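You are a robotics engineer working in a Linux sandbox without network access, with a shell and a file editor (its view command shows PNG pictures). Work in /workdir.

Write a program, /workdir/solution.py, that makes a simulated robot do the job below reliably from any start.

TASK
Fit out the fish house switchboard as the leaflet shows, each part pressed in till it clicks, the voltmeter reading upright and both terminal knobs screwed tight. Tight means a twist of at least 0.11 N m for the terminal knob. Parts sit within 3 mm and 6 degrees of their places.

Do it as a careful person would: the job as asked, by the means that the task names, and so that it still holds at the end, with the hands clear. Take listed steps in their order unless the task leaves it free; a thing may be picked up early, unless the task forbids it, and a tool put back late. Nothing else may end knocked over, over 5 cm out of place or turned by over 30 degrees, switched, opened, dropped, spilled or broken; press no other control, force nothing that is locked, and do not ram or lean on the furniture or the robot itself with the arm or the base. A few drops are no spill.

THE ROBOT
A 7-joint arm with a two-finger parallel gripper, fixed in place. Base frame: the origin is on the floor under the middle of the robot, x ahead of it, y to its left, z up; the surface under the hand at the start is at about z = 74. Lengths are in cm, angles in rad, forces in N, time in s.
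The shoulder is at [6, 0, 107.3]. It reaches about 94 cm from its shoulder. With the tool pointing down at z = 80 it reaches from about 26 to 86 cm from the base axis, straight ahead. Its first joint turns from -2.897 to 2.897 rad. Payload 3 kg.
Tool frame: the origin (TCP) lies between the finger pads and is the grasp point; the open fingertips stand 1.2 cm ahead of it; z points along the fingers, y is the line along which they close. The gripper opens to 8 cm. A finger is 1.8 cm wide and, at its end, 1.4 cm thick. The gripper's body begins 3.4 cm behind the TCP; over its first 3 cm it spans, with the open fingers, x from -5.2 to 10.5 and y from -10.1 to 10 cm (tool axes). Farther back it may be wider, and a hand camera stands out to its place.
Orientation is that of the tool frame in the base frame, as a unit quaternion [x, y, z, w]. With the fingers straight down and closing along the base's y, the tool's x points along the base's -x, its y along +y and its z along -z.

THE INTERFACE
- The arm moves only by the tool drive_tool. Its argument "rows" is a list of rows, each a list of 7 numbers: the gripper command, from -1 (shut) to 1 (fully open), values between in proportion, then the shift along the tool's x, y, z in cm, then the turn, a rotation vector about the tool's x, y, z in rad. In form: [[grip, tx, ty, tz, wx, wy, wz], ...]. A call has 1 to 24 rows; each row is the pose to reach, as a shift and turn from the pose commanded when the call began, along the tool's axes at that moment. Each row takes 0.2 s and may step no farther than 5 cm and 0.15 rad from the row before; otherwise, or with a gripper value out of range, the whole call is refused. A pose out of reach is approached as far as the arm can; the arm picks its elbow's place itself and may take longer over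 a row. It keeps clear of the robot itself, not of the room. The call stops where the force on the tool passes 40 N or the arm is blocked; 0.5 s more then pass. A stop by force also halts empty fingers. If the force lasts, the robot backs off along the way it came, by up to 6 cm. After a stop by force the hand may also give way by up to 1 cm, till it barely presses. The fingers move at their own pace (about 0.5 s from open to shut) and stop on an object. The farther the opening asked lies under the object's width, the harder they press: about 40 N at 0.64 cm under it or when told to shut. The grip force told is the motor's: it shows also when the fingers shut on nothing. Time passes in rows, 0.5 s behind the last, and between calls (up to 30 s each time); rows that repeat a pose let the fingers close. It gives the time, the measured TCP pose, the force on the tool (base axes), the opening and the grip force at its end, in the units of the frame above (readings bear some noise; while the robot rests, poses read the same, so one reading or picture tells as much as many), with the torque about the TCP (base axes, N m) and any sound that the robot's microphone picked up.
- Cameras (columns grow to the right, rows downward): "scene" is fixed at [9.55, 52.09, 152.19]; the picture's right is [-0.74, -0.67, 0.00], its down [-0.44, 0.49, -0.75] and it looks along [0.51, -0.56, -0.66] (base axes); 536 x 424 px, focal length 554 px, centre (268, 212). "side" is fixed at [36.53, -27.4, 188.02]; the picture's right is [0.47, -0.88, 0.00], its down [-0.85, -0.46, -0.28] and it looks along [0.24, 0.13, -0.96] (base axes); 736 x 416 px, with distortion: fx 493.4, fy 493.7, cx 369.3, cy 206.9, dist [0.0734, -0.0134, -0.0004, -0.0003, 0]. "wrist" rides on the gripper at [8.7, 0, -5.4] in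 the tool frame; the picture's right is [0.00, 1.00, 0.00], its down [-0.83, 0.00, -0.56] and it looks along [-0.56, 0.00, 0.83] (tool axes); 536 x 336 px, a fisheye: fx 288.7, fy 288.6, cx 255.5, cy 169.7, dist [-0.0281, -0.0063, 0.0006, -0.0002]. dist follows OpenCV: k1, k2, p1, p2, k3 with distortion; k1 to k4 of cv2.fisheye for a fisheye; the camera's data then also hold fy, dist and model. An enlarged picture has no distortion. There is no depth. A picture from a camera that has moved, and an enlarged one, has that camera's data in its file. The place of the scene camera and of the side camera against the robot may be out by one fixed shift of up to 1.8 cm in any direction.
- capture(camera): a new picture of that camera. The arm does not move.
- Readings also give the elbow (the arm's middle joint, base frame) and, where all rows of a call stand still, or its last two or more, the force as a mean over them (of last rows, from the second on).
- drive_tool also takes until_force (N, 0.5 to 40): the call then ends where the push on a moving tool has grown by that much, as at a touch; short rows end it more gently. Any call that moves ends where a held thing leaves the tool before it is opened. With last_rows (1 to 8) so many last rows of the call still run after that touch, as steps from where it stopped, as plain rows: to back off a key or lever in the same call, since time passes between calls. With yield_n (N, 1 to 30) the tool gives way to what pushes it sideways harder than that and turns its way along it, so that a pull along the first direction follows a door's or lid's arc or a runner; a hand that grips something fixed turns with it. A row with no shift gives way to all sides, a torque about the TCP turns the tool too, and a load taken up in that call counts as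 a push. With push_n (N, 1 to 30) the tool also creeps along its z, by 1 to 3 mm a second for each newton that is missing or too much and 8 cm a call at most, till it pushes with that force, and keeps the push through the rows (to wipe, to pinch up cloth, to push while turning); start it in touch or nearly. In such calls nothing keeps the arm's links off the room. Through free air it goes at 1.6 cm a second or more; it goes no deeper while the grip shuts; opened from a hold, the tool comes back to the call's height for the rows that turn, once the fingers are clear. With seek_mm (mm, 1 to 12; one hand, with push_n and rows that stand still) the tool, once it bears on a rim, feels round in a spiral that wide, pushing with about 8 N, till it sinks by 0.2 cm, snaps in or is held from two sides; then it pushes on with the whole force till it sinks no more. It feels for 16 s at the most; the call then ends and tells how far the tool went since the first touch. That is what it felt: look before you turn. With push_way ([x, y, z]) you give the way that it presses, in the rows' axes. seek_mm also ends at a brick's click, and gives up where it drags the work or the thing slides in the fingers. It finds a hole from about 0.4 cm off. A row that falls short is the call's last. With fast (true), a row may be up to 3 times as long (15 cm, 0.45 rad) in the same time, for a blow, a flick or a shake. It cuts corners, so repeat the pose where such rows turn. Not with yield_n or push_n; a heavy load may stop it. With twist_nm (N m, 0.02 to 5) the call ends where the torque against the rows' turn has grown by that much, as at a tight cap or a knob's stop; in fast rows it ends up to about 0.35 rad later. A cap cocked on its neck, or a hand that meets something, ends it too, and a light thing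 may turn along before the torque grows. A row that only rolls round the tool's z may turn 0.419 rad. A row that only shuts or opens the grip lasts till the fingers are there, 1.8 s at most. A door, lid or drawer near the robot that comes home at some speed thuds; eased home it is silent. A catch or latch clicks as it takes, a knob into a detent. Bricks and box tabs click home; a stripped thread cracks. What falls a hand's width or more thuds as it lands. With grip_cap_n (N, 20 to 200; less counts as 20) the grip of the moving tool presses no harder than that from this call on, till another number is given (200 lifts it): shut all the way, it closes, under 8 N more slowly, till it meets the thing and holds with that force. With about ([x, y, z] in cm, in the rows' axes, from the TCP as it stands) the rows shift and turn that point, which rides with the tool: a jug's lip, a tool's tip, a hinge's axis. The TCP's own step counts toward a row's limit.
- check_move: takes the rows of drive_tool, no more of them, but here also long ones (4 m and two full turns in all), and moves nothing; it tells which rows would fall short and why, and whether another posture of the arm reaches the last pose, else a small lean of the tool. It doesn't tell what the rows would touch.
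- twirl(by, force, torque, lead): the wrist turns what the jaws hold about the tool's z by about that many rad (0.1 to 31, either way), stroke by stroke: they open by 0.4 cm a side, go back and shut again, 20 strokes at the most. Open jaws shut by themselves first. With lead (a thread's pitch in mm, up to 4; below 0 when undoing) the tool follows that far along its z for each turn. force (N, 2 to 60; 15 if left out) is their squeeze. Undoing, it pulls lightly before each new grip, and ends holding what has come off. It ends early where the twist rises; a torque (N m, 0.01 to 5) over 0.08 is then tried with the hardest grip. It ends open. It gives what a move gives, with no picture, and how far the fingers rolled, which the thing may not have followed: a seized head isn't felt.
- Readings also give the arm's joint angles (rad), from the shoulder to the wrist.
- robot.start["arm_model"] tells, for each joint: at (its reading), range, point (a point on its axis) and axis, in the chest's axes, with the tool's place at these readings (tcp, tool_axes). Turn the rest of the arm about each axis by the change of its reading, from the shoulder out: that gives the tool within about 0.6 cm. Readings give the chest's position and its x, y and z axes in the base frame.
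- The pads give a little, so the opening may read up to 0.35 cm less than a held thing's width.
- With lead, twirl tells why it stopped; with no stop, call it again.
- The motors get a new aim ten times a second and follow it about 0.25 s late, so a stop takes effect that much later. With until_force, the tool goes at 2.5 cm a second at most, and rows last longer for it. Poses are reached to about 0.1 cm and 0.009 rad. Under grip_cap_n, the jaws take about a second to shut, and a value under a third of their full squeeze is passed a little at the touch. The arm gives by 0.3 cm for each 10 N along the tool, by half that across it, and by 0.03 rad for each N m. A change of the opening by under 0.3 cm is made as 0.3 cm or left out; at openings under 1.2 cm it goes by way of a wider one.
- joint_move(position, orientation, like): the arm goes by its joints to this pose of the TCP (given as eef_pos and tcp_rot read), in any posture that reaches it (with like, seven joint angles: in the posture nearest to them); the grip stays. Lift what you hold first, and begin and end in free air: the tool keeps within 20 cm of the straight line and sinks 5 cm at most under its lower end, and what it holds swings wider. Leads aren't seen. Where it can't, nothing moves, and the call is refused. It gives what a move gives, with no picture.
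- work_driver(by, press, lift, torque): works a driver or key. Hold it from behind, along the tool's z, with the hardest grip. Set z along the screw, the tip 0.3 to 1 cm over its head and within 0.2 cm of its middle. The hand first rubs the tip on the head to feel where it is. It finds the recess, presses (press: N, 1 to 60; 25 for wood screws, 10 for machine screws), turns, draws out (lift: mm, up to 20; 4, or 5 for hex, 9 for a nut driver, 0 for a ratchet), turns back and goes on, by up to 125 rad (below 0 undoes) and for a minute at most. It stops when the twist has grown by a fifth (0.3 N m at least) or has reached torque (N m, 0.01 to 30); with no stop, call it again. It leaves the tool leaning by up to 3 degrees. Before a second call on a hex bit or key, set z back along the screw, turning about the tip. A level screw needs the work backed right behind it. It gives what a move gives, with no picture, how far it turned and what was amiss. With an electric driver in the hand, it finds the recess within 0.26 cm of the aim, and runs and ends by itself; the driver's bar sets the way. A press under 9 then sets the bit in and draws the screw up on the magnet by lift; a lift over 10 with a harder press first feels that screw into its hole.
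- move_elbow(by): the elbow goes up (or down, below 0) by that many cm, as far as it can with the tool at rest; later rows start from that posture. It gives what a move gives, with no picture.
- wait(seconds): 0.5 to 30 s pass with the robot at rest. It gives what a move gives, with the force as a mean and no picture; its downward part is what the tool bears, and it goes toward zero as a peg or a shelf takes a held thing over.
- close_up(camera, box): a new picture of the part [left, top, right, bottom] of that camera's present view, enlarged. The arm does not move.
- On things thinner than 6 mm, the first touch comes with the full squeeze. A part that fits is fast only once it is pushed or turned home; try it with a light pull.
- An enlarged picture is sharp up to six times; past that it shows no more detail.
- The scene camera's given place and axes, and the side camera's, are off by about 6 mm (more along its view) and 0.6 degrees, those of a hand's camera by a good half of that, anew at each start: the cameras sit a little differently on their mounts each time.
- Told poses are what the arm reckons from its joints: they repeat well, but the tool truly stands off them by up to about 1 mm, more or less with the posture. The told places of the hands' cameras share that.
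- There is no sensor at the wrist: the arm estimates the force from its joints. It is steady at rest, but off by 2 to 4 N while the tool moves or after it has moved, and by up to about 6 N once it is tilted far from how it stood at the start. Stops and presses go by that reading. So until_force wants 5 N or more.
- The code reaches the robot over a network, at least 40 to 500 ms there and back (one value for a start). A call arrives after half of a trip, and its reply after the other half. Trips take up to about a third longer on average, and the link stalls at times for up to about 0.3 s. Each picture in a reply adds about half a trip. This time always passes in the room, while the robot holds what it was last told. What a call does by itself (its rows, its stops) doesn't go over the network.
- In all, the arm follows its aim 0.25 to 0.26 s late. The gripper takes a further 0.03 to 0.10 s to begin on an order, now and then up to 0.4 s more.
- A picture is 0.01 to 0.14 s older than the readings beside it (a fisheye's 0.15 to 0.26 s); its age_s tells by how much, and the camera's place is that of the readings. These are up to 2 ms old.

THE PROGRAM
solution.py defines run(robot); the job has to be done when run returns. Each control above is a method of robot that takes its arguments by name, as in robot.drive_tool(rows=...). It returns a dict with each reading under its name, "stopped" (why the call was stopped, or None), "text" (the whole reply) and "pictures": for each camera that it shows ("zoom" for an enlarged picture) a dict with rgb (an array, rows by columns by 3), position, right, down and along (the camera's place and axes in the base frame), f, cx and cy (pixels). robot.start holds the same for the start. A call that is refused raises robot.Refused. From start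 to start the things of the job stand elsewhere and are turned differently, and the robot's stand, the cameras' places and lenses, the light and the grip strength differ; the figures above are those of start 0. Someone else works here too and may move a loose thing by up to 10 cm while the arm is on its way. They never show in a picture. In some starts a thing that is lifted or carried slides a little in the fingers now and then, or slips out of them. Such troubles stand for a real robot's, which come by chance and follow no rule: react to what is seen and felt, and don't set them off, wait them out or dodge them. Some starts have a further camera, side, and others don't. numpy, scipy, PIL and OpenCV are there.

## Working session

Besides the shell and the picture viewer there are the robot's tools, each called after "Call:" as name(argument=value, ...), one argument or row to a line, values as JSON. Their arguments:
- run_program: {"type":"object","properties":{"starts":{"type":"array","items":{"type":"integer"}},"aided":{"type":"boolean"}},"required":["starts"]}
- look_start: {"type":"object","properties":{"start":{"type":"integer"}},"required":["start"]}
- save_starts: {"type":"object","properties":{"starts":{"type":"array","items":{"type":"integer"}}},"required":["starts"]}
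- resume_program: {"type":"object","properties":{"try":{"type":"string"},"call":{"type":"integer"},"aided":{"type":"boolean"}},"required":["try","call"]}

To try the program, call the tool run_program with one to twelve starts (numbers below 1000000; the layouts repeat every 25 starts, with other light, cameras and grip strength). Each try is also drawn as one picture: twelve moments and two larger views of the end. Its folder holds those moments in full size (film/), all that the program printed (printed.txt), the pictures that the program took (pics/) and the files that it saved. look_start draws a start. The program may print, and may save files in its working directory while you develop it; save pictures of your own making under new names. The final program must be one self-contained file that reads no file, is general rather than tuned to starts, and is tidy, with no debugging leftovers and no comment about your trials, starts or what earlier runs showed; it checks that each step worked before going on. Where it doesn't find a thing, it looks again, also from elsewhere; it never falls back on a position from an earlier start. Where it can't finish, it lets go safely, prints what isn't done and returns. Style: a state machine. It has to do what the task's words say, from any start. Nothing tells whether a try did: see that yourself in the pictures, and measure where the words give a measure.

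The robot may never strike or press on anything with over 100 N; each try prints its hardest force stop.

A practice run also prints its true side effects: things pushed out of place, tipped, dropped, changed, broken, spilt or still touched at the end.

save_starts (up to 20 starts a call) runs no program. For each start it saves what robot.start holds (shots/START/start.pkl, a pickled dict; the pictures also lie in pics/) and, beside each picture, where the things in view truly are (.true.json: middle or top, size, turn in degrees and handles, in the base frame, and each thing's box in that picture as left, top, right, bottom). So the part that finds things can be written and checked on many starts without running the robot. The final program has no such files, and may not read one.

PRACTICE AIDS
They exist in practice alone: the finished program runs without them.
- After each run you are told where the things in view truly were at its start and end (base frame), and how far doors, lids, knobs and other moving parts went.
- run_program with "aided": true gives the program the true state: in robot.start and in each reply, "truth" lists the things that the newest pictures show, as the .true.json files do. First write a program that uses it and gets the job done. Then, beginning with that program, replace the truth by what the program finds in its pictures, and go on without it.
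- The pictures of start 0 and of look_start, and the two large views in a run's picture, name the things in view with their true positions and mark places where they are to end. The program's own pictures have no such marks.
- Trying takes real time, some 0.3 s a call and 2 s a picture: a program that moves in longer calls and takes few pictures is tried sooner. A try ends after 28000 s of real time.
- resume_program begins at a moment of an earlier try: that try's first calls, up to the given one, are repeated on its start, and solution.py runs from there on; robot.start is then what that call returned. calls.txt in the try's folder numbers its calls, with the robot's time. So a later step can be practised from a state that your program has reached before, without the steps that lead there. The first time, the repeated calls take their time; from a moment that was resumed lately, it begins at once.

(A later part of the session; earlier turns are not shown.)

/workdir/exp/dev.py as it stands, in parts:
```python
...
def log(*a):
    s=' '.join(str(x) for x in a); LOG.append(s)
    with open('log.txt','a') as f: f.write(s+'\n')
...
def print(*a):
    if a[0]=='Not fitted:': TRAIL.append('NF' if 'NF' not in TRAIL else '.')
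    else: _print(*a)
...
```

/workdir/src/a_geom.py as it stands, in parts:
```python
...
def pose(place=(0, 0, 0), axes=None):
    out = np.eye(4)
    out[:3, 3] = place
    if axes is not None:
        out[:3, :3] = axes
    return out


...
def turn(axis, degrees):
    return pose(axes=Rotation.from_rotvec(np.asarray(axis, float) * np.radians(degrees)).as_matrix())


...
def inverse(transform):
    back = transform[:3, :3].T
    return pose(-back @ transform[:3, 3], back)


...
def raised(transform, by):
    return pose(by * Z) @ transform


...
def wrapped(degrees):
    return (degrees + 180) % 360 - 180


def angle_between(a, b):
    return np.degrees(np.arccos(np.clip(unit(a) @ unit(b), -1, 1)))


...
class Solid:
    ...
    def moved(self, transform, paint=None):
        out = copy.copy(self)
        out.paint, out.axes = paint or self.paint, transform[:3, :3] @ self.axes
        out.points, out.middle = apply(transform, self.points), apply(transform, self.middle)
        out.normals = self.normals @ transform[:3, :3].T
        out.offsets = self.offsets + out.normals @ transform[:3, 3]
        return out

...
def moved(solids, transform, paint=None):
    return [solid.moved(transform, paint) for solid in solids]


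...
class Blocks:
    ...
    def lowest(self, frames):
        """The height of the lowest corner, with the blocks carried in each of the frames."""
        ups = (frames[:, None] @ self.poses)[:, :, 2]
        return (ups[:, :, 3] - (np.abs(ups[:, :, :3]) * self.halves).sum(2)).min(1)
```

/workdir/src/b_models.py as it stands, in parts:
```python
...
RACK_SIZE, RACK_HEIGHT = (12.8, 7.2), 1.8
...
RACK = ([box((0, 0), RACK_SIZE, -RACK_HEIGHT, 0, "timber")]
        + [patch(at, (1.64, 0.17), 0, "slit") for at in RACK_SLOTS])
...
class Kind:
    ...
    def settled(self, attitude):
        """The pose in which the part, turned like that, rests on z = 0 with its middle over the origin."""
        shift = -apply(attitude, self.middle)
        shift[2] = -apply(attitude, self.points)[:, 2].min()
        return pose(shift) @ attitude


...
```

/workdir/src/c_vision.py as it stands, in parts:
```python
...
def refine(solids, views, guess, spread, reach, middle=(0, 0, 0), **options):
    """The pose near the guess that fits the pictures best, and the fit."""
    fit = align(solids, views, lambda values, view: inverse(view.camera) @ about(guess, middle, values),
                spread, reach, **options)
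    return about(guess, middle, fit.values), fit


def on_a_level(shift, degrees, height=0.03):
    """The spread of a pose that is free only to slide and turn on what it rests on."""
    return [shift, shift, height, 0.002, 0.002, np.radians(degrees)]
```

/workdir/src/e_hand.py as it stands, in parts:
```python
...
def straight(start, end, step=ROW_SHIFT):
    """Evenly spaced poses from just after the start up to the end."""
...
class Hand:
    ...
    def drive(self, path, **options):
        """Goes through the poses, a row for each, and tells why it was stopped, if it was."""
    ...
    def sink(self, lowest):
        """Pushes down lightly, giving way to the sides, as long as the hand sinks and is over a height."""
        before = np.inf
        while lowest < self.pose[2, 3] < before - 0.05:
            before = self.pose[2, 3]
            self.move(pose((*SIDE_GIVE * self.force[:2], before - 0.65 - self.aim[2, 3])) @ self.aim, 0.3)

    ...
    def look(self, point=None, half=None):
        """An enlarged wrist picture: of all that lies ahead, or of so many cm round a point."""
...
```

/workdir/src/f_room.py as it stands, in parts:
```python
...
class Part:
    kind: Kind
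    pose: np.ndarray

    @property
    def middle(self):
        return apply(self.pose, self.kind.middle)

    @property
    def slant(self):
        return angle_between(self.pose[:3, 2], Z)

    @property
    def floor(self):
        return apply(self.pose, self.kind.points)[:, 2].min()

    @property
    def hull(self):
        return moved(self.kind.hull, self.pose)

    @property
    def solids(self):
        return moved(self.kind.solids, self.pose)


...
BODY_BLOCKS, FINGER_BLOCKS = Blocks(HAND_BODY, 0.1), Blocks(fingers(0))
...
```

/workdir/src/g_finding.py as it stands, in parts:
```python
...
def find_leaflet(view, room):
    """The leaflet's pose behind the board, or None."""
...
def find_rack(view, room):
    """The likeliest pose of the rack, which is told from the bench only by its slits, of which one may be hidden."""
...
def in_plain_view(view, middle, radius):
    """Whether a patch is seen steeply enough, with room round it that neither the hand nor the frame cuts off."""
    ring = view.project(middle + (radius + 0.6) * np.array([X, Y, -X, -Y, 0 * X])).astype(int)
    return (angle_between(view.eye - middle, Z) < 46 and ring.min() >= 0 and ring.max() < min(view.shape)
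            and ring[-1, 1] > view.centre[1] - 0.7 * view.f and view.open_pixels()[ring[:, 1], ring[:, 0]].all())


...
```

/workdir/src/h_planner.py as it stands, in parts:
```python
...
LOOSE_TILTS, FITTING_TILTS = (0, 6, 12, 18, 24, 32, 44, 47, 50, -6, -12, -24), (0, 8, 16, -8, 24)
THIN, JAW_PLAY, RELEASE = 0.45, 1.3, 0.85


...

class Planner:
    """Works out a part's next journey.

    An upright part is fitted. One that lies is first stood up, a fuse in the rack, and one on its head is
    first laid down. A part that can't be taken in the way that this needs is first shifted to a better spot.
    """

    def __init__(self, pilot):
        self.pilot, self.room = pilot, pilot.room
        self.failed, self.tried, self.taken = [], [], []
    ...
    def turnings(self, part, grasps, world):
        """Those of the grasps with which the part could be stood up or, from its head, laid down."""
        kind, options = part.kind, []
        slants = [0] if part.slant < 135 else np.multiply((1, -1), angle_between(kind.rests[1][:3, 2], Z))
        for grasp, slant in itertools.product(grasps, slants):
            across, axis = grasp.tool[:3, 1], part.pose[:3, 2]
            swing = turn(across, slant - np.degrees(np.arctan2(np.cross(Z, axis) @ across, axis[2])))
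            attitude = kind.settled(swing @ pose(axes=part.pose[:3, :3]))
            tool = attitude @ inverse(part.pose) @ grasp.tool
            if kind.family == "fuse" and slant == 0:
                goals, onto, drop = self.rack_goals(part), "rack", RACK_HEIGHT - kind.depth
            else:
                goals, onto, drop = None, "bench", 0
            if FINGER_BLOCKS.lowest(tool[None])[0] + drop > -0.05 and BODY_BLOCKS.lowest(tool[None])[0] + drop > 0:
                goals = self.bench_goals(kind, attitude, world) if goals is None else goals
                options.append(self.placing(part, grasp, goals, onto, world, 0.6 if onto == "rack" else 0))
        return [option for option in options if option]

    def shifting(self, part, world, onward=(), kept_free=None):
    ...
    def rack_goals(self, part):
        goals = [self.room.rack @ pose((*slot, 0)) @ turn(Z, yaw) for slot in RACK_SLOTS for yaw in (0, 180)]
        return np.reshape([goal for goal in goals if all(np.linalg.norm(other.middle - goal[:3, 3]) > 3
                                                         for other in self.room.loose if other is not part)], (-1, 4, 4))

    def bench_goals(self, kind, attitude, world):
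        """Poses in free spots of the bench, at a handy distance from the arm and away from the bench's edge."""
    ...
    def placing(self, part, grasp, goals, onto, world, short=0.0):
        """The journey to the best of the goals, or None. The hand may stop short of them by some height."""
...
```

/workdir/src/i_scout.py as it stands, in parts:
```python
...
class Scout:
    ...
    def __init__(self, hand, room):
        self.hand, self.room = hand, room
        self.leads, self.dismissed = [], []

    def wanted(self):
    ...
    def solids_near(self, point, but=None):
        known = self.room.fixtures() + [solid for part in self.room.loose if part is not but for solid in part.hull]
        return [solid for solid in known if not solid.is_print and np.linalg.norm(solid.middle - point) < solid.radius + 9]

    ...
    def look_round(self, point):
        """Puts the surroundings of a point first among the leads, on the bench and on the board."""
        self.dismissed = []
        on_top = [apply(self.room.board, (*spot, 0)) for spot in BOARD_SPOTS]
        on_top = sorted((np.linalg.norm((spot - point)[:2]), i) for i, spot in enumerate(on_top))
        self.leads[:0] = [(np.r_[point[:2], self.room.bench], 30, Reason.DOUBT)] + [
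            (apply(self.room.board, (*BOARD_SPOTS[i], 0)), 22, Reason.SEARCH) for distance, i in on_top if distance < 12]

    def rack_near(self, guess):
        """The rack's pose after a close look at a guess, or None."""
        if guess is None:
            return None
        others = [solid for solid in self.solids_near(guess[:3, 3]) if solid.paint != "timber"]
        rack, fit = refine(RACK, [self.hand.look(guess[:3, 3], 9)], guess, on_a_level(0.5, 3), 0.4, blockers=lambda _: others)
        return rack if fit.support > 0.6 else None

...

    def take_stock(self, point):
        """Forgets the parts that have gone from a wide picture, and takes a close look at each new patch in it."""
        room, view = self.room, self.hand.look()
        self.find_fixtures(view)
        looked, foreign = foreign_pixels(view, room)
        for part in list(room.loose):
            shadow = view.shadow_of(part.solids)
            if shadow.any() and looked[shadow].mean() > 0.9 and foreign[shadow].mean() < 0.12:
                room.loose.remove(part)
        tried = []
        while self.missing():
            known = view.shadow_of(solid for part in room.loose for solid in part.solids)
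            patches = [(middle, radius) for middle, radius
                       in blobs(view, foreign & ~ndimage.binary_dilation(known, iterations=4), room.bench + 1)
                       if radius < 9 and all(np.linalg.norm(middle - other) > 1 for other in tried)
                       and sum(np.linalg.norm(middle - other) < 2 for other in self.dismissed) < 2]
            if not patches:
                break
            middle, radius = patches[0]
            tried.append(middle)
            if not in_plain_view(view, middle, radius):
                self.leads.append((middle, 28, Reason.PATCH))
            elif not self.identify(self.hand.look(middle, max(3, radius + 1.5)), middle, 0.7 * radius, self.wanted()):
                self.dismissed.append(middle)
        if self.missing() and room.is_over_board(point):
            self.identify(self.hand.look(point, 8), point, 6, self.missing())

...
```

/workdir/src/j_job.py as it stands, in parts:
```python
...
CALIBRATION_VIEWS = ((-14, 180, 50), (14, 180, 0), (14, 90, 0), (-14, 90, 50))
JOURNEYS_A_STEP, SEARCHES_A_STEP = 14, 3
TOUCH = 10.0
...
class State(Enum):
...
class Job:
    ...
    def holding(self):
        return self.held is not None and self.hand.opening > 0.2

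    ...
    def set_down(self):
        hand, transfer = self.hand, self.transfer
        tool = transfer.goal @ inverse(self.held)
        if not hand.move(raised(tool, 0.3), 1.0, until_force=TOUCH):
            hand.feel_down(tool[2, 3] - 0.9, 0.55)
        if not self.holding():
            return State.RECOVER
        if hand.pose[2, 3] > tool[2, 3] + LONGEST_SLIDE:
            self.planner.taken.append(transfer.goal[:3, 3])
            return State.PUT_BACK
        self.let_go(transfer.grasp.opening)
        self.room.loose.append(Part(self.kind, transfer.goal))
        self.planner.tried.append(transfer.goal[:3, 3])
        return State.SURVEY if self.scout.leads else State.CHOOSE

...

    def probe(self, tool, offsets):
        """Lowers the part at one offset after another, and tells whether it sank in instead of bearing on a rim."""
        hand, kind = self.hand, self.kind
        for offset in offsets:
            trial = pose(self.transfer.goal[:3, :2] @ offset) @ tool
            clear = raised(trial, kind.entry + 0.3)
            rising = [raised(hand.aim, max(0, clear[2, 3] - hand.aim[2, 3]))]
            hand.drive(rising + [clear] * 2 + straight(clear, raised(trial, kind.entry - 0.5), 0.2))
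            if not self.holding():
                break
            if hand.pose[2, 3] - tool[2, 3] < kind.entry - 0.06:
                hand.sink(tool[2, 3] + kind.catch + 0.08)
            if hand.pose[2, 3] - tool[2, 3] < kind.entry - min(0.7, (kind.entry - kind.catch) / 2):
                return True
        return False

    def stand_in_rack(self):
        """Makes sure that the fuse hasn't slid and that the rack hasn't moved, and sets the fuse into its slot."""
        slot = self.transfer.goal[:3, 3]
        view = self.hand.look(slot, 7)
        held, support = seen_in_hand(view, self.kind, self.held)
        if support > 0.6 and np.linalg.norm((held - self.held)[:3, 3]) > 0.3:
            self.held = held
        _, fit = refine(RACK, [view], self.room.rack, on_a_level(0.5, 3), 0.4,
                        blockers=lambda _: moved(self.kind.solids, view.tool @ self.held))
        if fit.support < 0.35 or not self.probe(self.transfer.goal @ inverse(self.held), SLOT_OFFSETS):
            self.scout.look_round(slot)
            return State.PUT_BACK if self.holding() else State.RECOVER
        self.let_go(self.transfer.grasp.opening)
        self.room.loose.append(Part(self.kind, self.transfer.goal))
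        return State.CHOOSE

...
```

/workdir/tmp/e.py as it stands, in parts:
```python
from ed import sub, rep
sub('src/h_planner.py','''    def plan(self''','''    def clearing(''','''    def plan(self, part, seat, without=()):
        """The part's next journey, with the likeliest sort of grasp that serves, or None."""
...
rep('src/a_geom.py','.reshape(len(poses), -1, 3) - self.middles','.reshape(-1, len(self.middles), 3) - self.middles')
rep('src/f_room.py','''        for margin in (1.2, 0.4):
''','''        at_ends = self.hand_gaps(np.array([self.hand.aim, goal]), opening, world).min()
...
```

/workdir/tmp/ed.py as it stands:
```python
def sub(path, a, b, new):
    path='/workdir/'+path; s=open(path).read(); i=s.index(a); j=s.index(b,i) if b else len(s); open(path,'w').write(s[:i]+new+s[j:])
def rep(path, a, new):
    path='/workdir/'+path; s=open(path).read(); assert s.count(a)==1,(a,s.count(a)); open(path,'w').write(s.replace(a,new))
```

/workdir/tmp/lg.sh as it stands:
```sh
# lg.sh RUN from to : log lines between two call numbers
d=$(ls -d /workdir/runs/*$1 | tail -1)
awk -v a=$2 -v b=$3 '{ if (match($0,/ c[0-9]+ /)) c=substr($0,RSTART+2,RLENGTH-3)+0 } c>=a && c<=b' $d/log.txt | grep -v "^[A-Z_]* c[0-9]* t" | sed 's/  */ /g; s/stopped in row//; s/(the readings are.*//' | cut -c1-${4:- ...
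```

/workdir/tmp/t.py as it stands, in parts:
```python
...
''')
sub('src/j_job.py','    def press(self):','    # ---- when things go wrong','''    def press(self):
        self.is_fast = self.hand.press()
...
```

```bash
cd /workdir/tmp && cat > stat1.py <<'E'
import re,glob,sys,collections,numpy as np
for d in sorted(glob.glob('/workdir/runs/03[45]_start*')):
    out=collections.defaultdict(list); cur=None; bz=None; n=0; st=''
    for l in open(d+'/log.txt'):
        m=re.match(r'\s*>> \d+ (.*?) \[.*-> (\w+)',l)
        if m: cur=(m.group(1).split()[-1],m.group(2)); n=0
        if l.strip().startswith('cal '): bz=float(re.findall(r'\[([^\]]*)\]',l)[1].split()[2])
        if re.match(r'\s*c\d+ t\d+ rows [6-9] ',l) or re.match(r'\s*c\d+ t\d+ rows 1\d ',l): n+=1
        m=re.match(r'\s*probe -> (\w+) \[(.*)\]',l)
        if m: out[cur].append(('%.2f'%float(m.group(2).split()[2]))[1:]+('' if m.group(1)=='True' else '!')+('' if n<=1 else '(%d)'%n))
    print(d[-10:],bz,' | '.join(k[0][:4]+('R' if k[1]=='rack' else '')+' '+' '.join(v) for k,v in out.items()))
E
python stat1.py
```

```text
34_start11 78.16 fuseR .24 .27 | fuse .43 .36
34_start12 78.19 fuseR .28 .23 .29 .23 .29 | fuse .44 .36 .38 .51 .44
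34_start14 78.09 fuseR .32 .28 .27 .27 .29 .32 | fuse .47 .41 .48 .43 .44 .47(2) | cove .11 | knob .65 .59 | volt .19 | char .21 | outl .21 | lamp .20 | rela .58 .50 | rock .70 .67 .68
34_start16 78.21 fuseR .31 .32 .30 .25 .28 .27 | fuse .45 .42 .31 .36 .36 .42 | cove .12 | knob .60 .70 | volt .22 | char .21 | outl .19 | lamp .18 | rela .55 .55 | rock .70 .68 .76
34_start19 78.19 fuseR .26 | fuse .48
34_start20 78.11 fuseR .22 | fuse .38
34_start23 78.22 
034_start4 78.13 fuseR .24 .23 .23 .23 .24 .19 | fuse .51(6) .50 .47 .42 .40 .44(2) | cove .09 | knob .55 .57 | volt .23 | char .21 | outl .16 | lamp .21 | rela .60 .52 | rock .66 .76 .69
034_start7 78.2 fuseR .22 .28 .24 .25 .28 .23 | fuse .45 .46 .38 .45 .45 .36 | cove .07 | knob .56 .58 | volt .17 | char .19 | outl .21 | lamp .21 | rela .52 .57 | rock .74 .71 .74
034_start9 78.19 fuseR .18 .24 .30 .27 .29(6) | fuse .38 .47 .40 .46 .42
35_start26 78.17 fuseR .21(10) .22(2) .23 .31 .26(6) .30 | fuse .43 .31 .39 .44 .40 .38 | cove .09 | knob .57
35_start34 78.16 fuseR .27 .29 .31 .24 .30 .31 | fuse .50 .37 .46 .42 .40 .35 | cove .21 | knob .60 .57 | volt .17 | char .17 | outl .19 | lamp .17 | rela .56 .56 | rock .70 .71 .75
35_start36 78.23 fuseR .22 .25 .21 .29 .21 .21 | fuse .45 .44 .34 .44 .46 .46 | cove .06 | knob .60 .61 | volt .23 | char .42 | outl .21 | lamp .18 | rela .56 .58 | rock .71 .70 .76
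35_start37 78.19 fuseR .25(2) .23 .22 .26 .25 .29 | fuse .44 .35 .39 .42 .42 .37 | cove .12 | knob .61 .63 | volt .21 | char .21 | outl .19 | lamp .18 | rela .52 .57 | rock .72 .75 .70
35_start40 78.2 fuseR .24 .21 .25 .21 .24 .24 | fuse .33 .44 .41 .45 .29 .51 | cove .11 | knob .57 .60 | volt .21 | char .19 | outl .18 | lamp .18 | rela .57 .56 | rock .68 .73 .77
35_start42 78.16 fuseR .30 .26 .29 .24 .30 .25 | fuse .49 .38 .51 .34 .46 .48 | cove .10 | knob .61 .58 | volt .20 | char .18 | outl .18 | lamp .21 | rela .56 .52 | rock .67 .71 .73
35_start43 78.15 fuseR .25 .31 .33 .28 .24 .28 | fuse .52 .41 .40 .38 .45 .44 | cove .17 | knob .59 .62 | volt .22 | char .21 | outl .23 | lamp .19 | rela .57 .53 | rock .77 .69 .74
35_start44 78.13 fuseR .18 .18 .19 .20 .28 .17 | fuse .47 .45 .47 .40 .49 .50 | cove .09 | knob .58 .59 | volt .19 | char .18 | outl .20 | lamp .17 | rela .56 .57 | rock .72 .75 .74(2)
35_start45 78.28 fuseR .25 .15 .22 .22 .18 .20 | fuse .42 .43 .45 .43 .36 .51 | cove .11 | knob .68 .58 | volt .17 | char .18 | outl .18 | lamp .20 | rela .57 .57(3) | rock .75 .75
35_start47 78.11 fuseR .35 .19 .30 .41 .30 .24 | fuse .49 .45 .34 .45 .35 .38 | cove .15 | knob .57 .67 | volt .21 | char .22 | outl .20 | lamp .17 | rela .58 .54 | rock .67 .70 .63
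35_start48 78.14 fuseR .30 .30(2) .24(2) .64!(15) .29 .31 .21 .24 | fuse .45 .43 .46 .51 .52!(17) .59!(17) .60!(17) .62!(17) .51(5) .48 | cove .13 | knob .63 .67 | volt .22 | char .21 | outl .21 | lamp .23 | rela .56 .57
35_start49 78.15 fuseR .19(2) .25(2) .25 .23 .28 .27 | fuse .44 .51 .43 .50 .51 .45 | cove .11 | knob .58 .56 | volt .20 | char .18 | outl .22 | lamp .21 | rela .58 .53 | rock .76 .76 .72
```

```bash
cd /workdir && sh tmp/lg.sh 035_start48 255 300 190; grep -E "rack fit" runs/035_start48/log.txt; grep -E -A12 "rack fit" runs/035_start26/log.txt | grep -E "rack fit|probe|in hand"
```

```text
 c255 t348 rows 1 at [ 12.59 -50.67 75.21] err [0. 0. 0.01] 0.1 F [ 0.1 -0.1 1.4] w 3.19 
 c256 t349 rows 1 at [ 12.61 -50.65 77.92] err [ 0.02 0.02 -0.01] 0.1 F [ 0.6 -1.5 -0.7] w 3.19 
 >> 3 red fuse [ 12.18 -50.16 74.18] sl89 y-48 -> rack [ 34.36 -47.92 75.72] tilt 50 width 1.88
 c257 t350 rows 2 at [ 12.55 -50.63 84.93] err [-0.04 0.04 0. ] 0.2 F [ 0.5 -1.4 -1.1] w 3.19 
 c258 t353 swing at [ 12.82 -50.89 84.95] err [-0.03 0. 0.02] q [-1.3 0.7 -0. 1.7 -0.3 1.6 -0.3] dq 0.04 w 3.19 
 c259 t354 rows 1 at [ 12.85 -50.95 80.69] err [ 0. -0.06 0.09] 0.2 F [-0.8 0.4 1.5] w 3.19 
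 c261 look v49 [ 12.18 -50.16 74.18] 2.8596323032349593
 look_again red fuse [ 12.18 -50.16 74.18] sl89 y-48 -> red fuse [ 12.15 -50.18 74.18] sl89 y-48 1.00
 c262 t356 rows 1 at [ 12.84 -50.91 80.64] err [0.02 0. 0.04] 0.3 F [-0.9 0.9 2.1] w 3.19 
 c263 t358 rows 5u at [ 12.81 -50.93 75.67] err [-0.01 -0.02 0.02] 0.3 F [0.2 0.9 3.7] w 3.19 
 c264 t359 rows 2 at [ 12.8 -50.9 75.41] err [-0.02 0.01 0.21] 0.2 F [-1.2 2.6 9. ] w 3.2 M [-0.11 -0.4 -0.02] 
 c265 t360 rows 1 at [ 12.8 -50.89 75.41] err [-0.02 0.02 -0.02] 0.2 F [-0.8 1.1 3.6] w 3.19 
 c266 t361 rows 1 at [ 12.79 -50.89 75.42] err [-0.03 0.02 -0.01] 0.2 F [-0.8 0.8 3. ] w 1.79 
 c267 t362 rows 2 at [ 12.86 -50.9 81.33] err [0.04 0.01 0. ] 0.2 F [ 0.4 -0.6 2. ] w 1.79 
 c268 t363 rows 1 at [ 12.83 -50.91 83.65] err [0.01 0. 0.01] 0.1 F [0.7 0. 0.9] w 1.79 
 c269 t369 swing at [ 35.23 -48.77 83.63] err [ 0.01 0. -0.01] q [-1. 0.8 0. 1.5 -0.1 1.5 -3.3] dq 0.01 w 1.79 
 c270 t369 rows 1 at [ 35.2 -48.81 79.66] err [-0.02 -0.04 0.02] 0.1 F [-0.1 0.9 2. ] w 1.79 
 c272 look v50 [ 34.36 -47.92 75.72] 7
 in hand [-0.06 -0.01 0.02] [ 0.02 0.27 -0.02] 0.79
 rack fit [ 0.01 -0.06 -0.03] 0.19 0.73 len 43 [ 32.67 -52.22 75.68]
 c273 t373 rows 7 at [ 35.26 -48.81 77.64] err [ 0.04 -0.04 0.5 ] 0.6 F [-2. 4.2 16.9] w 1.79 M [ 0.26 -0.09 0.06] 
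 c274 t375 rows 7 at [ 35.28 -48.83 77.64] err [ 0.01 -0.01 0.5 ] 0.6 F [-2.3 3.1 17.1] w 1.79 M [ 0.35 -0.14 -0.01] 
 c275 t377 rows 7 at [ 35.18 -48.75 77.64] err [ 0.01 -0.02 0.5 ] 0.6 F [-2. 3.8 15.1] w 1.79 M [ 0.29 -0.01 0.07] 
 c276 t379 rows 7 at [ 35.34 -48.92 77.63] err [ 0.02 -0.05 0.49] 0.4 F [-2.7 4.4 14.2] w 1.79 M [ 0.14 -0.17 -0.03] 
 c277 t381 rows 7 at [ 35.13 -48.68 77.64] err [ 0.01 -0. 0.5 ] 0.5 F [-2.3 2.8 15.3] w 1.79 M [ 0.23 -0.01 0.04] 
 c278 t383 rows 7 at [ 35.4 -48.94 77.63] err [ 0.03 -0.01 0.49] 0.6 F [-2.3 4.7 15.2] w 1.79 M [0.22 0.09 0.12] 
 c279 t385 rows 7 at [ 35.07 -48.65 77.65] err [ 0.01 -0.03 0.51] 0.6 F [-1.5 3.4 15.5] w 1.79 M [0.23 0.02 0.09] 
 c280 t387 rows 7 at [ 35.16 -48.9 77.62] err [ 0.03 -0.04 0.48] 0.6 F [-3.1 4.3 15.8] w 1.79 M [ 0.22 -0.03 0.07] 
 c281 t390 rows 7 at [ 35.36 -48.67 77.66] err [0.06 0.02 0.52] 0.4 F [-1. 2.5 14.6] w 1.79 M [ 0.2 -0.05 0.06] 
 c282 t392 rows 7 at [ 35.19 -48.96 77.62] err [-0.01 -0.04 0.48] 0.6 F [-2.4 5.2 16. ] w 1.79 M [0.11 0.15 0.01] 
 c283 t394 rows 7 at [ 35.36 -48.72 77.63] err [-0.01 0.03 0.49] 0.6 F [-2.8 4.6 16.2] w 1.79 M [ 0.21 0.04 -0.04] 
 c284 t396 rows 7 at [ 35.08 -48.81 77.63] err [ 0.01 -0.01 0.49] 0.6 F [-2.2 4.3 15.9] w 1.79 M [ 0.17 -0.09 -0.1 ] 
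 c285 t398 rows 7 at [ 35.27 -48.63 77.65] err [ 0.03 -0. 0.51] 0.6 F [-2.5 2.8 15.4] w 1.79 M [ 0.24 -0.08 -0.1 ] 
 c286 t400 rows 7 at [ 35.45 -49.01 77.62] err [ 0.01 -0.02 0.48] 0.6 F [-2.5 3.4 16.3] w 1.79 M [ 0.2 -0.09 0. ] 
 c287 t402 rows 7 at [ 34.98 -48.56 77.63] err [-0.02 -0. 0.49] 0.6 F [-0.7 3.2 14.8] w 1.79 M [ 0.16 -0.04 0.09] 
 probe -> False [ 0.02 -0.32 0.64]
 c288 t403 rows 2 at [ 34.91 -48.54 81.8 ] err [-0.09 0.02 -0. ] 0.2 F [-0.3 -0.4 0.7] w 1.79 
 c289 t404 rows 1 at [ 34.93 -48.51 84.26] err [-0.07 0.05 -0.04] 0.2 F [ 0. -0.5 0.7] w 1.79 
 c290 t409 swing at [ 21.31 -53.66 83.28] err [ 0. 0.02 -0.05] q [-1.2 0.9 -0. 1.4 -0.2 1.7 -0.3] dq 0.03 w 1.79 
 c291 t410 rows 1 at [ 21.36 -53.73 81.4 ] err [ 0.05 -0.05 0.07] 0.0 F [0. 0.7 2.2] w 1.79 
 c292 t413 rows 6u at [ 21.34 -53.69 75.7 ] err [ 0.03 -0.01 -0.01] 0.0 F [-0.7 -0.3 3.6] w 1.79 
 c293 t414 rows 3 at [ 21.34 -53.69 75.59] err [ 0.03 -0.01 0.43] 0.2 F [ 0.6 1.1 14.1] w 1.79 M [ 0.07 -0.25 -0.08] 
 c294 t415 rows 1 at [ 21.33 -53.69 75.6 ] err [-0.01 0. 0.01] 0.2 F [-0.2 -0.5 4. ] w 1.79 
 c295 t416 rows 1 at [ 21.33 -53.69 75.59] err [-0.01 0. 0. ] 0.0 F [-0.3 -0.5 3.7] w 3.19 
 c296 t417 rows 1 at [ 21.29 -53.63 78.3 ] err [-0.05 0.06 -0.02] 0.0 F [-0.5 0.2 1.3] w 3.19 
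 c297 t418 rows 1 at [ 21.29 -53.68 80.32] err [-0.05 0.01 -0. ] 0.2 F [-0.2 -1.3 0.8] w 8.0 
 c298 t420 swing at [ 39.32 -50.68 95.61] err [0.03 0.01 0.05] q [-0.9 0.5 -0. 1.6 -0.2 1.4 -0.4] dq 0.02 w 8.0 
 c300 look v51
    rack fit [ 0.01 -0.01 -0.01] -0.92 0.94 len 65 [ 32.69 -52.23  75.73]
    rack fit [-0.03  0.07 -0.01] 0.00 0.92 len 65 [ 32.67 -52.16  75.72]
    rack fit [-0.07  0.03 -0.03] 0.09 0.72 len 43 [ 32.59 -52.13  75.68]
    rack fit [ 0.05 -0.14 -0.01] -0.10 0.87 len 52 [ 32.71 -52.3   75.71]
    rack fit [-0.13  0.09 -0.02] 0.33 0.65 len 54 [ 32.53 -52.07  75.7 ]
    rack fit [ 0.01 -0.06 -0.03] 0.19 0.73 len 43 [ 32.67 -52.22  75.68]
    rack fit [ 0.08 -0.16 -0.02] 0.01 0.98 len 62 [ 32.75 -52.32  75.7 ]
    rack fit [-0.04  0.08 -0.02] -0.22 0.65 len 43 [ 32.71 -52.24  75.68]
    rack fit [0.   0.03 0.  ] -0.07 0.77 len 53 [ 32.75 -52.29  75.7 ]
    rack fit [-0.04  0.08 -0.03] 0.28 0.72 len 44 [ 32.71 -52.24  75.67]
    rack fit [-0.04  0.01 -0.03] 0.01 0.72 len 43 [ 32.71 -52.31  75.67]
    rack fit [-0.1  -0.17 -0.01] 0.08 0.76 len 39 [ 54.88 -18.85  75.76]
    rack fit [ 0.09 -0.02 -0.01] -0.15 0.95 len 65 [ 54.97 -18.87  75.75]
    rack fit [-0.08  0.2  -0.01] 0.06 0.86 len 65 [ 54.89 -18.66  75.74]
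    rack fit [-0.09 -0.29 -0.04] 0.24 0.93 len 50 [ 54.8  -18.95  75.7 ]
    probe -> True [0.09 0.1  0.21]
    rack fit [-0.08 -0.14 -0.03] 0.42 0.84 len 51 [ 54.82 -18.81  75.71]
    probe -> True [0.04 0.08 0.22]
    rack fit [ 0.08 -0.11 -0.03] 0.64 0.86 len 65 [ 54.98 -18.78  75.71]
    rack fit [-0.15 -0.03 -0.03] 0.30 0.93 len 52 [ 54.82 -18.81  75.68]
    probe -> True [-0.02  0.01  0.23]
    rack fit [ 0.06 -0.05 -0.01] 0.07 0.87 len 50 [ 55.03 -18.82  75.7 ]
    probe -> True [0.01 0.04 0.31]
    rack fit [ 0.1  -0.07 -0.  ] -0.06 0.85 len 51 [ 55.07 -18.85  75.71]
    probe -> True [0.01 0.24 0.26]
    rack fit [ 0.05 -0.08 -0.  ] 0.13 0.88 len 51 [ 55.03 -18.86  75.71]
    probe -> True [-0.02  0.    0.3 ]
```

```bash
cd /workdir/tmp && cat > e1.py <<'E'
from ed import sub, rep
rep('src/h_planner.py','''        kind, options = part.kind, []
        slants = [0] if part.slant < 135 else np.multiply((1, -1), angle_between(kind.rests[1][:3, 2], Z))
        for grasp, slant in itertools.product(grasps, slants):
            across, axis = grasp.tool[:3, 1], part.pose[:3, 2]
            swing = turn(across, slant - np.degrees(np.arctan2(np.cross(Z, axis) @ across, axis[2])))
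            attitude = kind.settled(swing @ pose(axes=part.pose[:3, :3]))
            tool = attitude @ inverse(part.pose) @ grasp.tool
            if kind.family == "fuse" and slant == 0:
                goals, onto, drop = self.rack_goals(part), "rack", RACK_HEIGHT - kind.depth
            else:
                goals, onto, drop = None, "bench", 0
            if FINGER_BLOCKS.lowest(tool[None])[0] + drop > -0.05 and BODY_BLOCKS.lowest(tool[None])[0] + drop > 0:
                goals = self.bench_goals(kind, attitude, world) if goals is None else goals
                options.append(self.placing(part, grasp, goals, onto, world, 0.6 if onto == "rack" else 0))
        return [option for option in options if option]
''','''        kind, options = part.kind, []
        slants = [0] if part.slant < 135 else np.multiply((1, -1), angle_between(kind.rests[1][:3, 2], Z))
        for grasp, slant in itertools.product(grasps, slants):
            into_rack = kind.family == "fuse" and slant == 0
            attitude = turned_over(part, grasp, slant, (RACK_HEIGHT - kind.depth) * into_rack)
            if attitude is not None and into_rack:
                options.append(self.placing(part, grasp, self.rack_goals(part), "rack", world, 0.6))
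            elif attitude is not None:
                options.append(self.placing(part, grasp, self.bench_goals(kind, attitude, world), "bench", world))
        return [option for option in options if option]
''')
rep('src/h_planner.py','''class Planner:
''','''def turned_over(part, grasp, slant, height):
    """The part, turned about the jaws' line to a slant and set on z = 0; None if the hand would hit a floor that much lower.

    A squat part, or one that is laid down, may be let go short of that slant and of the floor: it topples the rest of the way.
    """
    across, axis = grasp.tool[:3, 1], part.pose[:3, 2]
    whole = wrapped(slant - np.degrees(np.arctan2(np.cross(Z, axis) @ across, axis[2])))
    topples = slant != 0 or part.kind.family in ("knob", "cover")
    for short in SHORTFALLS if topples else SHORTFALLS[:1]:
        attitude = part.kind.settled(turn(across, whole - np.sign(whole) * short) @ pose(axes=part.pose[:3, :3]))
        tool = (attitude @ inverse(part.pose) @ grasp.tool)[None]
        fall = max(0, -FINGER_BLOCKS.lowest(tool)[0] - height)
        if fall < (0.4 if topples else 0.05) and BODY_BLOCKS.lowest(tool)[0] + height + fall > 0.2 * topples:
            return raised(attitude, fall)
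    return None


class Planner:
''')
rep('src/h_planner.py','''THIN, JAW_PLAY, RELEASE = 0.45, 1.3, 0.85
''','''SHORTFALLS = (0, 8, 16, 24, 30)
THIN, JAW_PLAY, RELEASE = 0.45, 1.3, 0.85
''')
rep('src/f_room.py','''    @property
    def hull(self):
        return moved(self.kind.hull, self.pose)
''','''    @property
    def is_at_rest(self):
        return any(abs(self.slant - angle_between(rest[:3, 2], Z)) < 4 for rest in self.kind.rests)

    @property
    def hull(self):
        return moved(self.kind.hull, self.pose)
''')
rep('src/j_job.py','''        self.room.loose.append(Part(self.kind, transfer.goal))
        self.planner.tried.append(transfer.goal[:3, 3])
        return State.SURVEY if''','''        part = Part(self.kind, transfer.goal)
        self.planner.tried.append(part.middle)
        if part.is_at_rest:
            self.room.loose.append(part)
        else:
            self.scout.look_round(part.middle)
        return State.SURVEY if''')
rep('src/j_job.py','JOURNEYS_A_STEP, SEARCHES_A_STEP = 14, 3','JOURNEYS_A_STEP, SEARCHES_A_STEP = 24, 3')
sub('src/j_job.py','    def probe(self, tool, offsets):','    def stand_in_rack(self):','''    def lower(self, tool, offset):
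        """Lowers the part, a little off a tool pose, till something bears it. Tells how far over that pose it stays."""
        hand, kind = self.hand, self.kind
        trial = pose(self.transfer.goal[:3, :2] @ offset) @ tool
        clear = raised(trial, kind.entry + 0.3)
        rising = [raised(hand.aim, max(0, clear[2, 3] - hand.aim[2, 3]))]
        hand.drive(rising + [clear] * 2 + straight(clear, raised(trial, kind.entry - 0.5), 0.2))
        if self.holding() and hand.pose[2, 3] - tool[2, 3] < kind.entry - 0.06:
            hand.sink(tool[2, 3] + kind.catch + 0.08)
        return hand.pose[2, 3] - tool[2, 3]

    def probe(self, tool, offsets):
        """Tries one offset after another, and tells whether the part sank in instead of bearing on a rim.

        A part that stays only a little over its catch counts as sunk in where it stays clearly higher beside that spot.
        """
        kind, heights = self.kind, {}
        for offset in offsets:
            heights[offset] = self.lower(tool, offset)
            if not self.holding():
                return False
            if heights[offset] < kind.entry - min(0.7, (kind.entry - kind.catch) / 2):
                return True
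            best = min(heights, key=heights.get)
            if self.transfer.onto == "board" and heights[best] < min(max(heights.values()) - 0.11, kind.catch + 0.25):
                if best == offset or self.lower(tool, best) < heights[best] + 0.05:
                    return self.holding()
                del heights[best]
        return False

''')
sub('src/i_scout.py','    def rack_near(self, guess):','    def take_stock(self, point):','''    def measure_rack(self, guess):
        """Looks closely at a guess, and tells whether the rack is there. Of poses that agree, the surest is kept."""
        room = self.room
        others = [solid for solid in self.solids_near(guess[:3, 3]) if solid.paint != "timber"]
        view = self.hand.look(guess[:3, 3], 9)
        rack, fit = refine(RACK, [view], guess, on_a_level(0.5, 3), 0.4, blockers=lambda _: others)
        has_moved = room.rack is None or np.abs((rack - room.rack) / (0.06, 0.06, 1, 0.5)).max() > 1
        if fit.support > (0.6 if has_moved else self.rack_support):
            room.rack, self.rack_support = rack, fit.support
        return fit.support > 0.6

    def find_fixtures(self, view):
        room = self.room
        if room.leaflet is None:
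            room.leaflet = find_leaflet(view, room)
        if room.rack is None or (in_plain_view(view, room.rack[:3, 3], RACK_SIZE[0] / 2) and not self.measure_rack(room.rack)):
            guess = find_rack(view, room)
            if guess is not None:
                self.measure_rack(guess)

''')
rep('src/i_scout.py','''        self.leads, self.dismissed = [], []
''','''        self.leads, self.dismissed, self.rack_support = [], [], 0.0
''')
E
cat ed.py; python e1.py; cat ../src/g_finding.py
```

```text
def sub(path, a, b, new):
    path='/workdir/'+path; s=open(path).read(); i=s.index(a); j=s.index(b,i) if b else len(s); open(path,'w').write(s[:i]+new+s[j:])
def rep(path, a, new):
    path='/workdir/'+path; s=open(path).read(); assert s.count(a)==1,(a,s.count(a)); open(path,'w').write(s.replace(a,new))
# ---------------------------------------------------------------- finding things

SURE, LEANING = 0.72, [0.3, 0.3, 0.15, 0.3, 0.3, 0.2]


def find_board(view, bench):
    """The board's pose in a wide picture, or None."""
    middle = view.on_level(view.centre - (0, 0.1 * view.f), bench + BOARD_HEIGHT)[0]
    attitudes = [pose(middle[2] * Z) @ turn(Z, yaw) for yaw in range(0, 360, 6)]
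    match = best_of(search(view, [solid for solid in BOARD if solid.radius > 1], attitudes, middle, 36, 0.6))
    board, fit = refine(BOARD, [view], match.pose, on_a_level(1, 5, 0.5), 1.0, spacing=0.3)
    return board if fit.support > 0.55 and fit.length > 100 else None


def calibrate(lens, room, views, reach, height_spread):
    """Fits the camera's seating and the board's pose together, and tells how well they agree with the pictures."""
    seating, board = lens.seating, room.board
    fit = align(BOARD, views, lambda x, view: inverse(view.told @ seating @ nudge(x[:6])) @ about(board, (0, 0, 0), x[6:]),
                [0.6] * 3 + [0.012] * 3 + on_a_level(1, 3, height_spread), reach, spacing=0.25)
    lens.seating, room.board = seating @ nudge(fit.values[:6]), about(board, (0, 0, 0), fit.values[6:])
    return fit.support


def find_leaflet(view, room):
    """The leaflet's pose behind the board, or None."""
    attitudes = [pose(room.bench * Z) @ turn(Z, heading(room.board[:3, 0]) + yaw) for yaw in range(-24, 25, 3)]
    match = best_of(search(view, LEAFLET_FOOT, attitudes, room.on_bench(0, 20), 20, 0.6,
                           hidden_by=moved(BOARD, room.board)))
    leaflet, fit = refine(LEAFLET, [view], match.pose, on_a_level(1, 3), 1.0, spacing=0.4)
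    return leaflet if fit.support > 0.5 and fit.length > 25 else None


def find_rack(view, room):
    """The likeliest pose of the rack, which is told from the bench only by its slits, of which one may be hidden."""
    step, middle = 0.15, view.on_level(view.centre, room.bench + RACK_HEIGHT)[0]
    rgb, shown = view.flatten(middle, 30, step, room.fixtures())
    timber = cv2.blur(tones_of(rgb)[..., 0] * shown, (21, 21)) > 0.75
    slits = cv2.morphologyEx(np.log(rgb.sum(2) + 30), cv2.MORPH_BLACKHAT, np.ones((5, 5), np.uint8))
    slits = cv2.dilate(slits, np.ones((3, 3), np.uint8)) * timber
    best = Match(0.08, 0, None)
    for yaw in range(0, 180, 2):
        marks = apply(turn(Z, yaw), [(x + dx, y, 0) for x, y in RACK_SLOTS for dx in (-0.5, 0, 0.5)])
        shown = np.array([np.roll(slits, -np.round(mark[1::-1] / step).astype(int), (0, 1)) for mark in marks])
        scores = np.partition(shown.reshape(len(RACK_SLOTS), 3, *slits.shape).min(1), 1, axis=0)[:2].mean(0)
        _, score, _, where = cv2.minMaxLoc(cv2.blur(scores, (3, 3)))
        if score > best.score:
            best = Match(score, 0, pose(middle + (*(np.array(where) - len(scores) // 2) * step, 0)) @ turn(Z, yaw))
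    return best.pose


def foreign_pixels(view, room):
    """Which pixels look at the bench from near enough, and which of those show something else."""
    pixels = np.indices(view.shape)[::-1].reshape(2, -1).T
    spots = view.on_level(pixels, room.bench)
    near = np.linalg.norm(spots - view.eye, axis=1) < min(55, 2.2 * (view.eye[2] - room.bench))
    within = (np.abs(apply(inverse(room.board), spots)[:, :2]) < BENCH_HALF).all(1)
    looked = (near & within).reshape(view.shape) & view.open_pixels(s for s in room.fixtures() if s.paint != "timber")
    looked = ndimage.binary_erosion(looked, iterations=3)
    return looked, looked & ndimage.binary_opening(tones_of(view.colours())[..., 0] < 0.5, np.ones((3, 3)))


def blobs(view, mask, level):
    """The middle and the radius of each patch of the mask that is large enough for a part."""
    labels, count = ndimage.label(ndimage.binary_closing(mask, iterations=2))
    found = []
    for label in range(1, count + 1):
        spots = view.on_level(np.argwhere(labels == label)[:, ::-1], level)
        middle = spots.mean(0)
        if len(spots) * (np.linalg.norm(middle - view.eye) / view.f) ** 2 > 0.4:
            found.append((middle, np.linalg.norm(spots - middle, axis=1).max()))
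    return found


def in_plain_view(view, middle, radius):
    """Whether a patch is seen steeply enough, with room round it that neither the hand nor the frame cuts off."""
    ring = view.project(middle + (radius + 0.6) * np.array([X, Y, -X, -Y, 0 * X])).astype(int)
    return (angle_between(view.eye - middle, Z) < 46 and ring.min() >= 0 and ring.max() < min(view.shape)
            and ring[-1, 1] > view.centre[1] - 0.7 * view.f and view.open_pixels()[ring[:, 1], ring[:, 0]].all())


def marks_of(kind):
    """Points spread over the dark prints on a part's face."""
    marks = []
    for solid in kind.solids:
        if solid.paint in ("ink", "red print"):
            a, b, c, d = solid.points[4:]
            marks += [a + along * (d - a) + across * (b - a + along * (c - d - b + a))
                      for along in np.linspace(0.1, 0.9, 5) for across in (0.25, 0.5, 0.75)]
    return np.array(marks)


def turned_to_marks(view, kind, guess):
    """A round part's pose, turned about its axis till its prints lie on the darkest spots."""
    marks = marks_of(kind)
    if not kind.is_round or not len(marks) or angle_between(guess[:3, 2], view.eye - guess[:3, 3]) > 70:
        return guess
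    turns = [guess @ turn(Z, yaw) for yaw in range(0, kind.repeat, 2)]
    where = view.project(np.array([apply(turned, marks) for turned in turns])).astype(np.float32)
    return turns[np.log(cv2.remap(view.colours(1.5)[..., 1], where, None, cv2.INTER_LINEAR) + 8).sum(1).argmin()]


def settle(view, kind, guess, spread, reach, others):
    """A part's pose near a guess, and the share of its outline that is found there."""
    for stage in (reach, 0.1):
        guess, fit = refine(kind.solids, [view], turned_to_marks(view, kind, guess), spread, stage,
                            middle=kind.middle, spacing=kind.radius / 20, blockers=lambda _: others)
    return guess, fit.support * min(1, fit.length / (2 * kind.radius))


def rough_matches(view, kind, middle, reach, level, others):
    """The best few matches of each way in which a kind of part can rest on a level near a point."""
    for rest in kind.rests:
        standing = abs(rest[2, 2]) > 0.9
        attitudes = [pose(level * Z) @ turn(Z, yaw) @ rest for yaw in range(0, (kind.repeat or 1) if standing else 360, 10)]
        centre = view.on_level(view.project(middle), level + 1.3 * apply(rest, kind.middle)[2])[0]
        matches = search(view, kind.solids, attitudes, centre, max(reach, 0.8 * kind.radius),
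                         max(0.06, kind.radius / 25), hidden_by=others)
        scores = np.array([match.score for match in matches])
        peaks = np.flatnonzero((scores >= np.roll(scores, 1)) & (scores >= np.roll(scores, -1)))
        yield from (matches[i] for i in peaks[np.argsort(-scores[peaks])][:1 if standing and kind.is_round else 4])


def best_guess(view, guesses, spread, reach, others):
    """The part that the best of some rough matches settles into, and the share of its outline that is found."""
    best, best_merit = (None, 0.0), 0.0
    for kind, match in sorted(guesses, key=lambda guess: -guess[1].score)[:14]:
        if match.score > max(0.2, best_merit):
            found, support = settle(view, kind, match.pose, spread, reach, others)
            if support > 0.55 and match.score * support ** 2 > best_merit:
                best, best_merit = (Part(kind, found), support), match.score * support ** 2
    return best


def recognise(view, room, middle, reach, kinds, others):
    """The part that best explains what shows near a point, or None. It may lean on one of the other solids."""
    guesses = []
    for level in room.levels_at(view, middle):
        higher = [solid for solid in others if solid.points[:, 2].max() > level + 0.7]
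        areas = view.flat_tones(middle, reach + 1, 0.1, higher).sum((0, 1)) * 0.1 ** 2
        guesses += [(kind, match) for kind in kinds if areas[TONES.index(kind.colour)] > 0.25
                    for match in rough_matches(view, kind, middle, reach, level, higher)
                    if match.share > 0.4 and room.bears(Part(kind, match.pose))]
    part, support = best_guess(view, guesses, on_a_level(0.3, 10), 0.25, others)
    if support < SURE and others:
        leaning_part, better = best_guess(view, guesses, LEANING, 0.4, others)
        if better > SURE + 0.08 and Blocks(others).gaps_to(Blocks(leaning_part.hull), np.eye(4)[None])[0] < 0.2:
            return leaning_part
    return part if support >= SURE or not room.is_over_board(middle) else None


def centred(held, kind, width):
    """A part's pose in the tool's frame, once the jaws have pushed it to their middle and squared it up."""
    if width is None:
        return held
    across = Y if kind.is_round else max((side * held[:3, axis] for axis in (0, 1) for side in (1, -1)), key=Y.__matmul__)
    middle = apply(held, kind.middle)
    squared = pose(middle) @ nudge(np.r_[0, 0, 0, np.cross(across, Y)]) @ pose(-middle) @ held
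    return pose(-middle[1] * Y) @ squared


def seen_in_hand(view, kind, expected):
    """The pose of the part that the jaws hold, in the tool's frame, and the share of its outline that is found.

    Where it doesn't show as expected, it is also looked for as if it had slid down between the pads.
    """
    to_camera, down = inverse(view.camera) @ view.tool, -view.tool[2, :3] * (1, 0, 1)
    spread = [0.15, 0.05, 0.3, 0.01, 0.06, 0.1 if kind.is_round else 0.01]
    best, best_support = expected, 0.0
    for slide in np.arange(0, LONGEST_SLIDE, 0.35):
        held = pose(slide * down) @ expected
        for reach in (0.3, 0.1):
            fit = align(kind.solids, [view], lambda values, _: to_camera @ about(held, kind.middle, values), spread,
                        reach, spacing=kind.radius / 25)
            held = about(held, kind.middle, fit.values)
        if not slide or fit.support > max(best_support + 0.15, SURE):
            best, best_support = held, fit.support
        if best_support > 0.8:
            break
    return best, best_support
```

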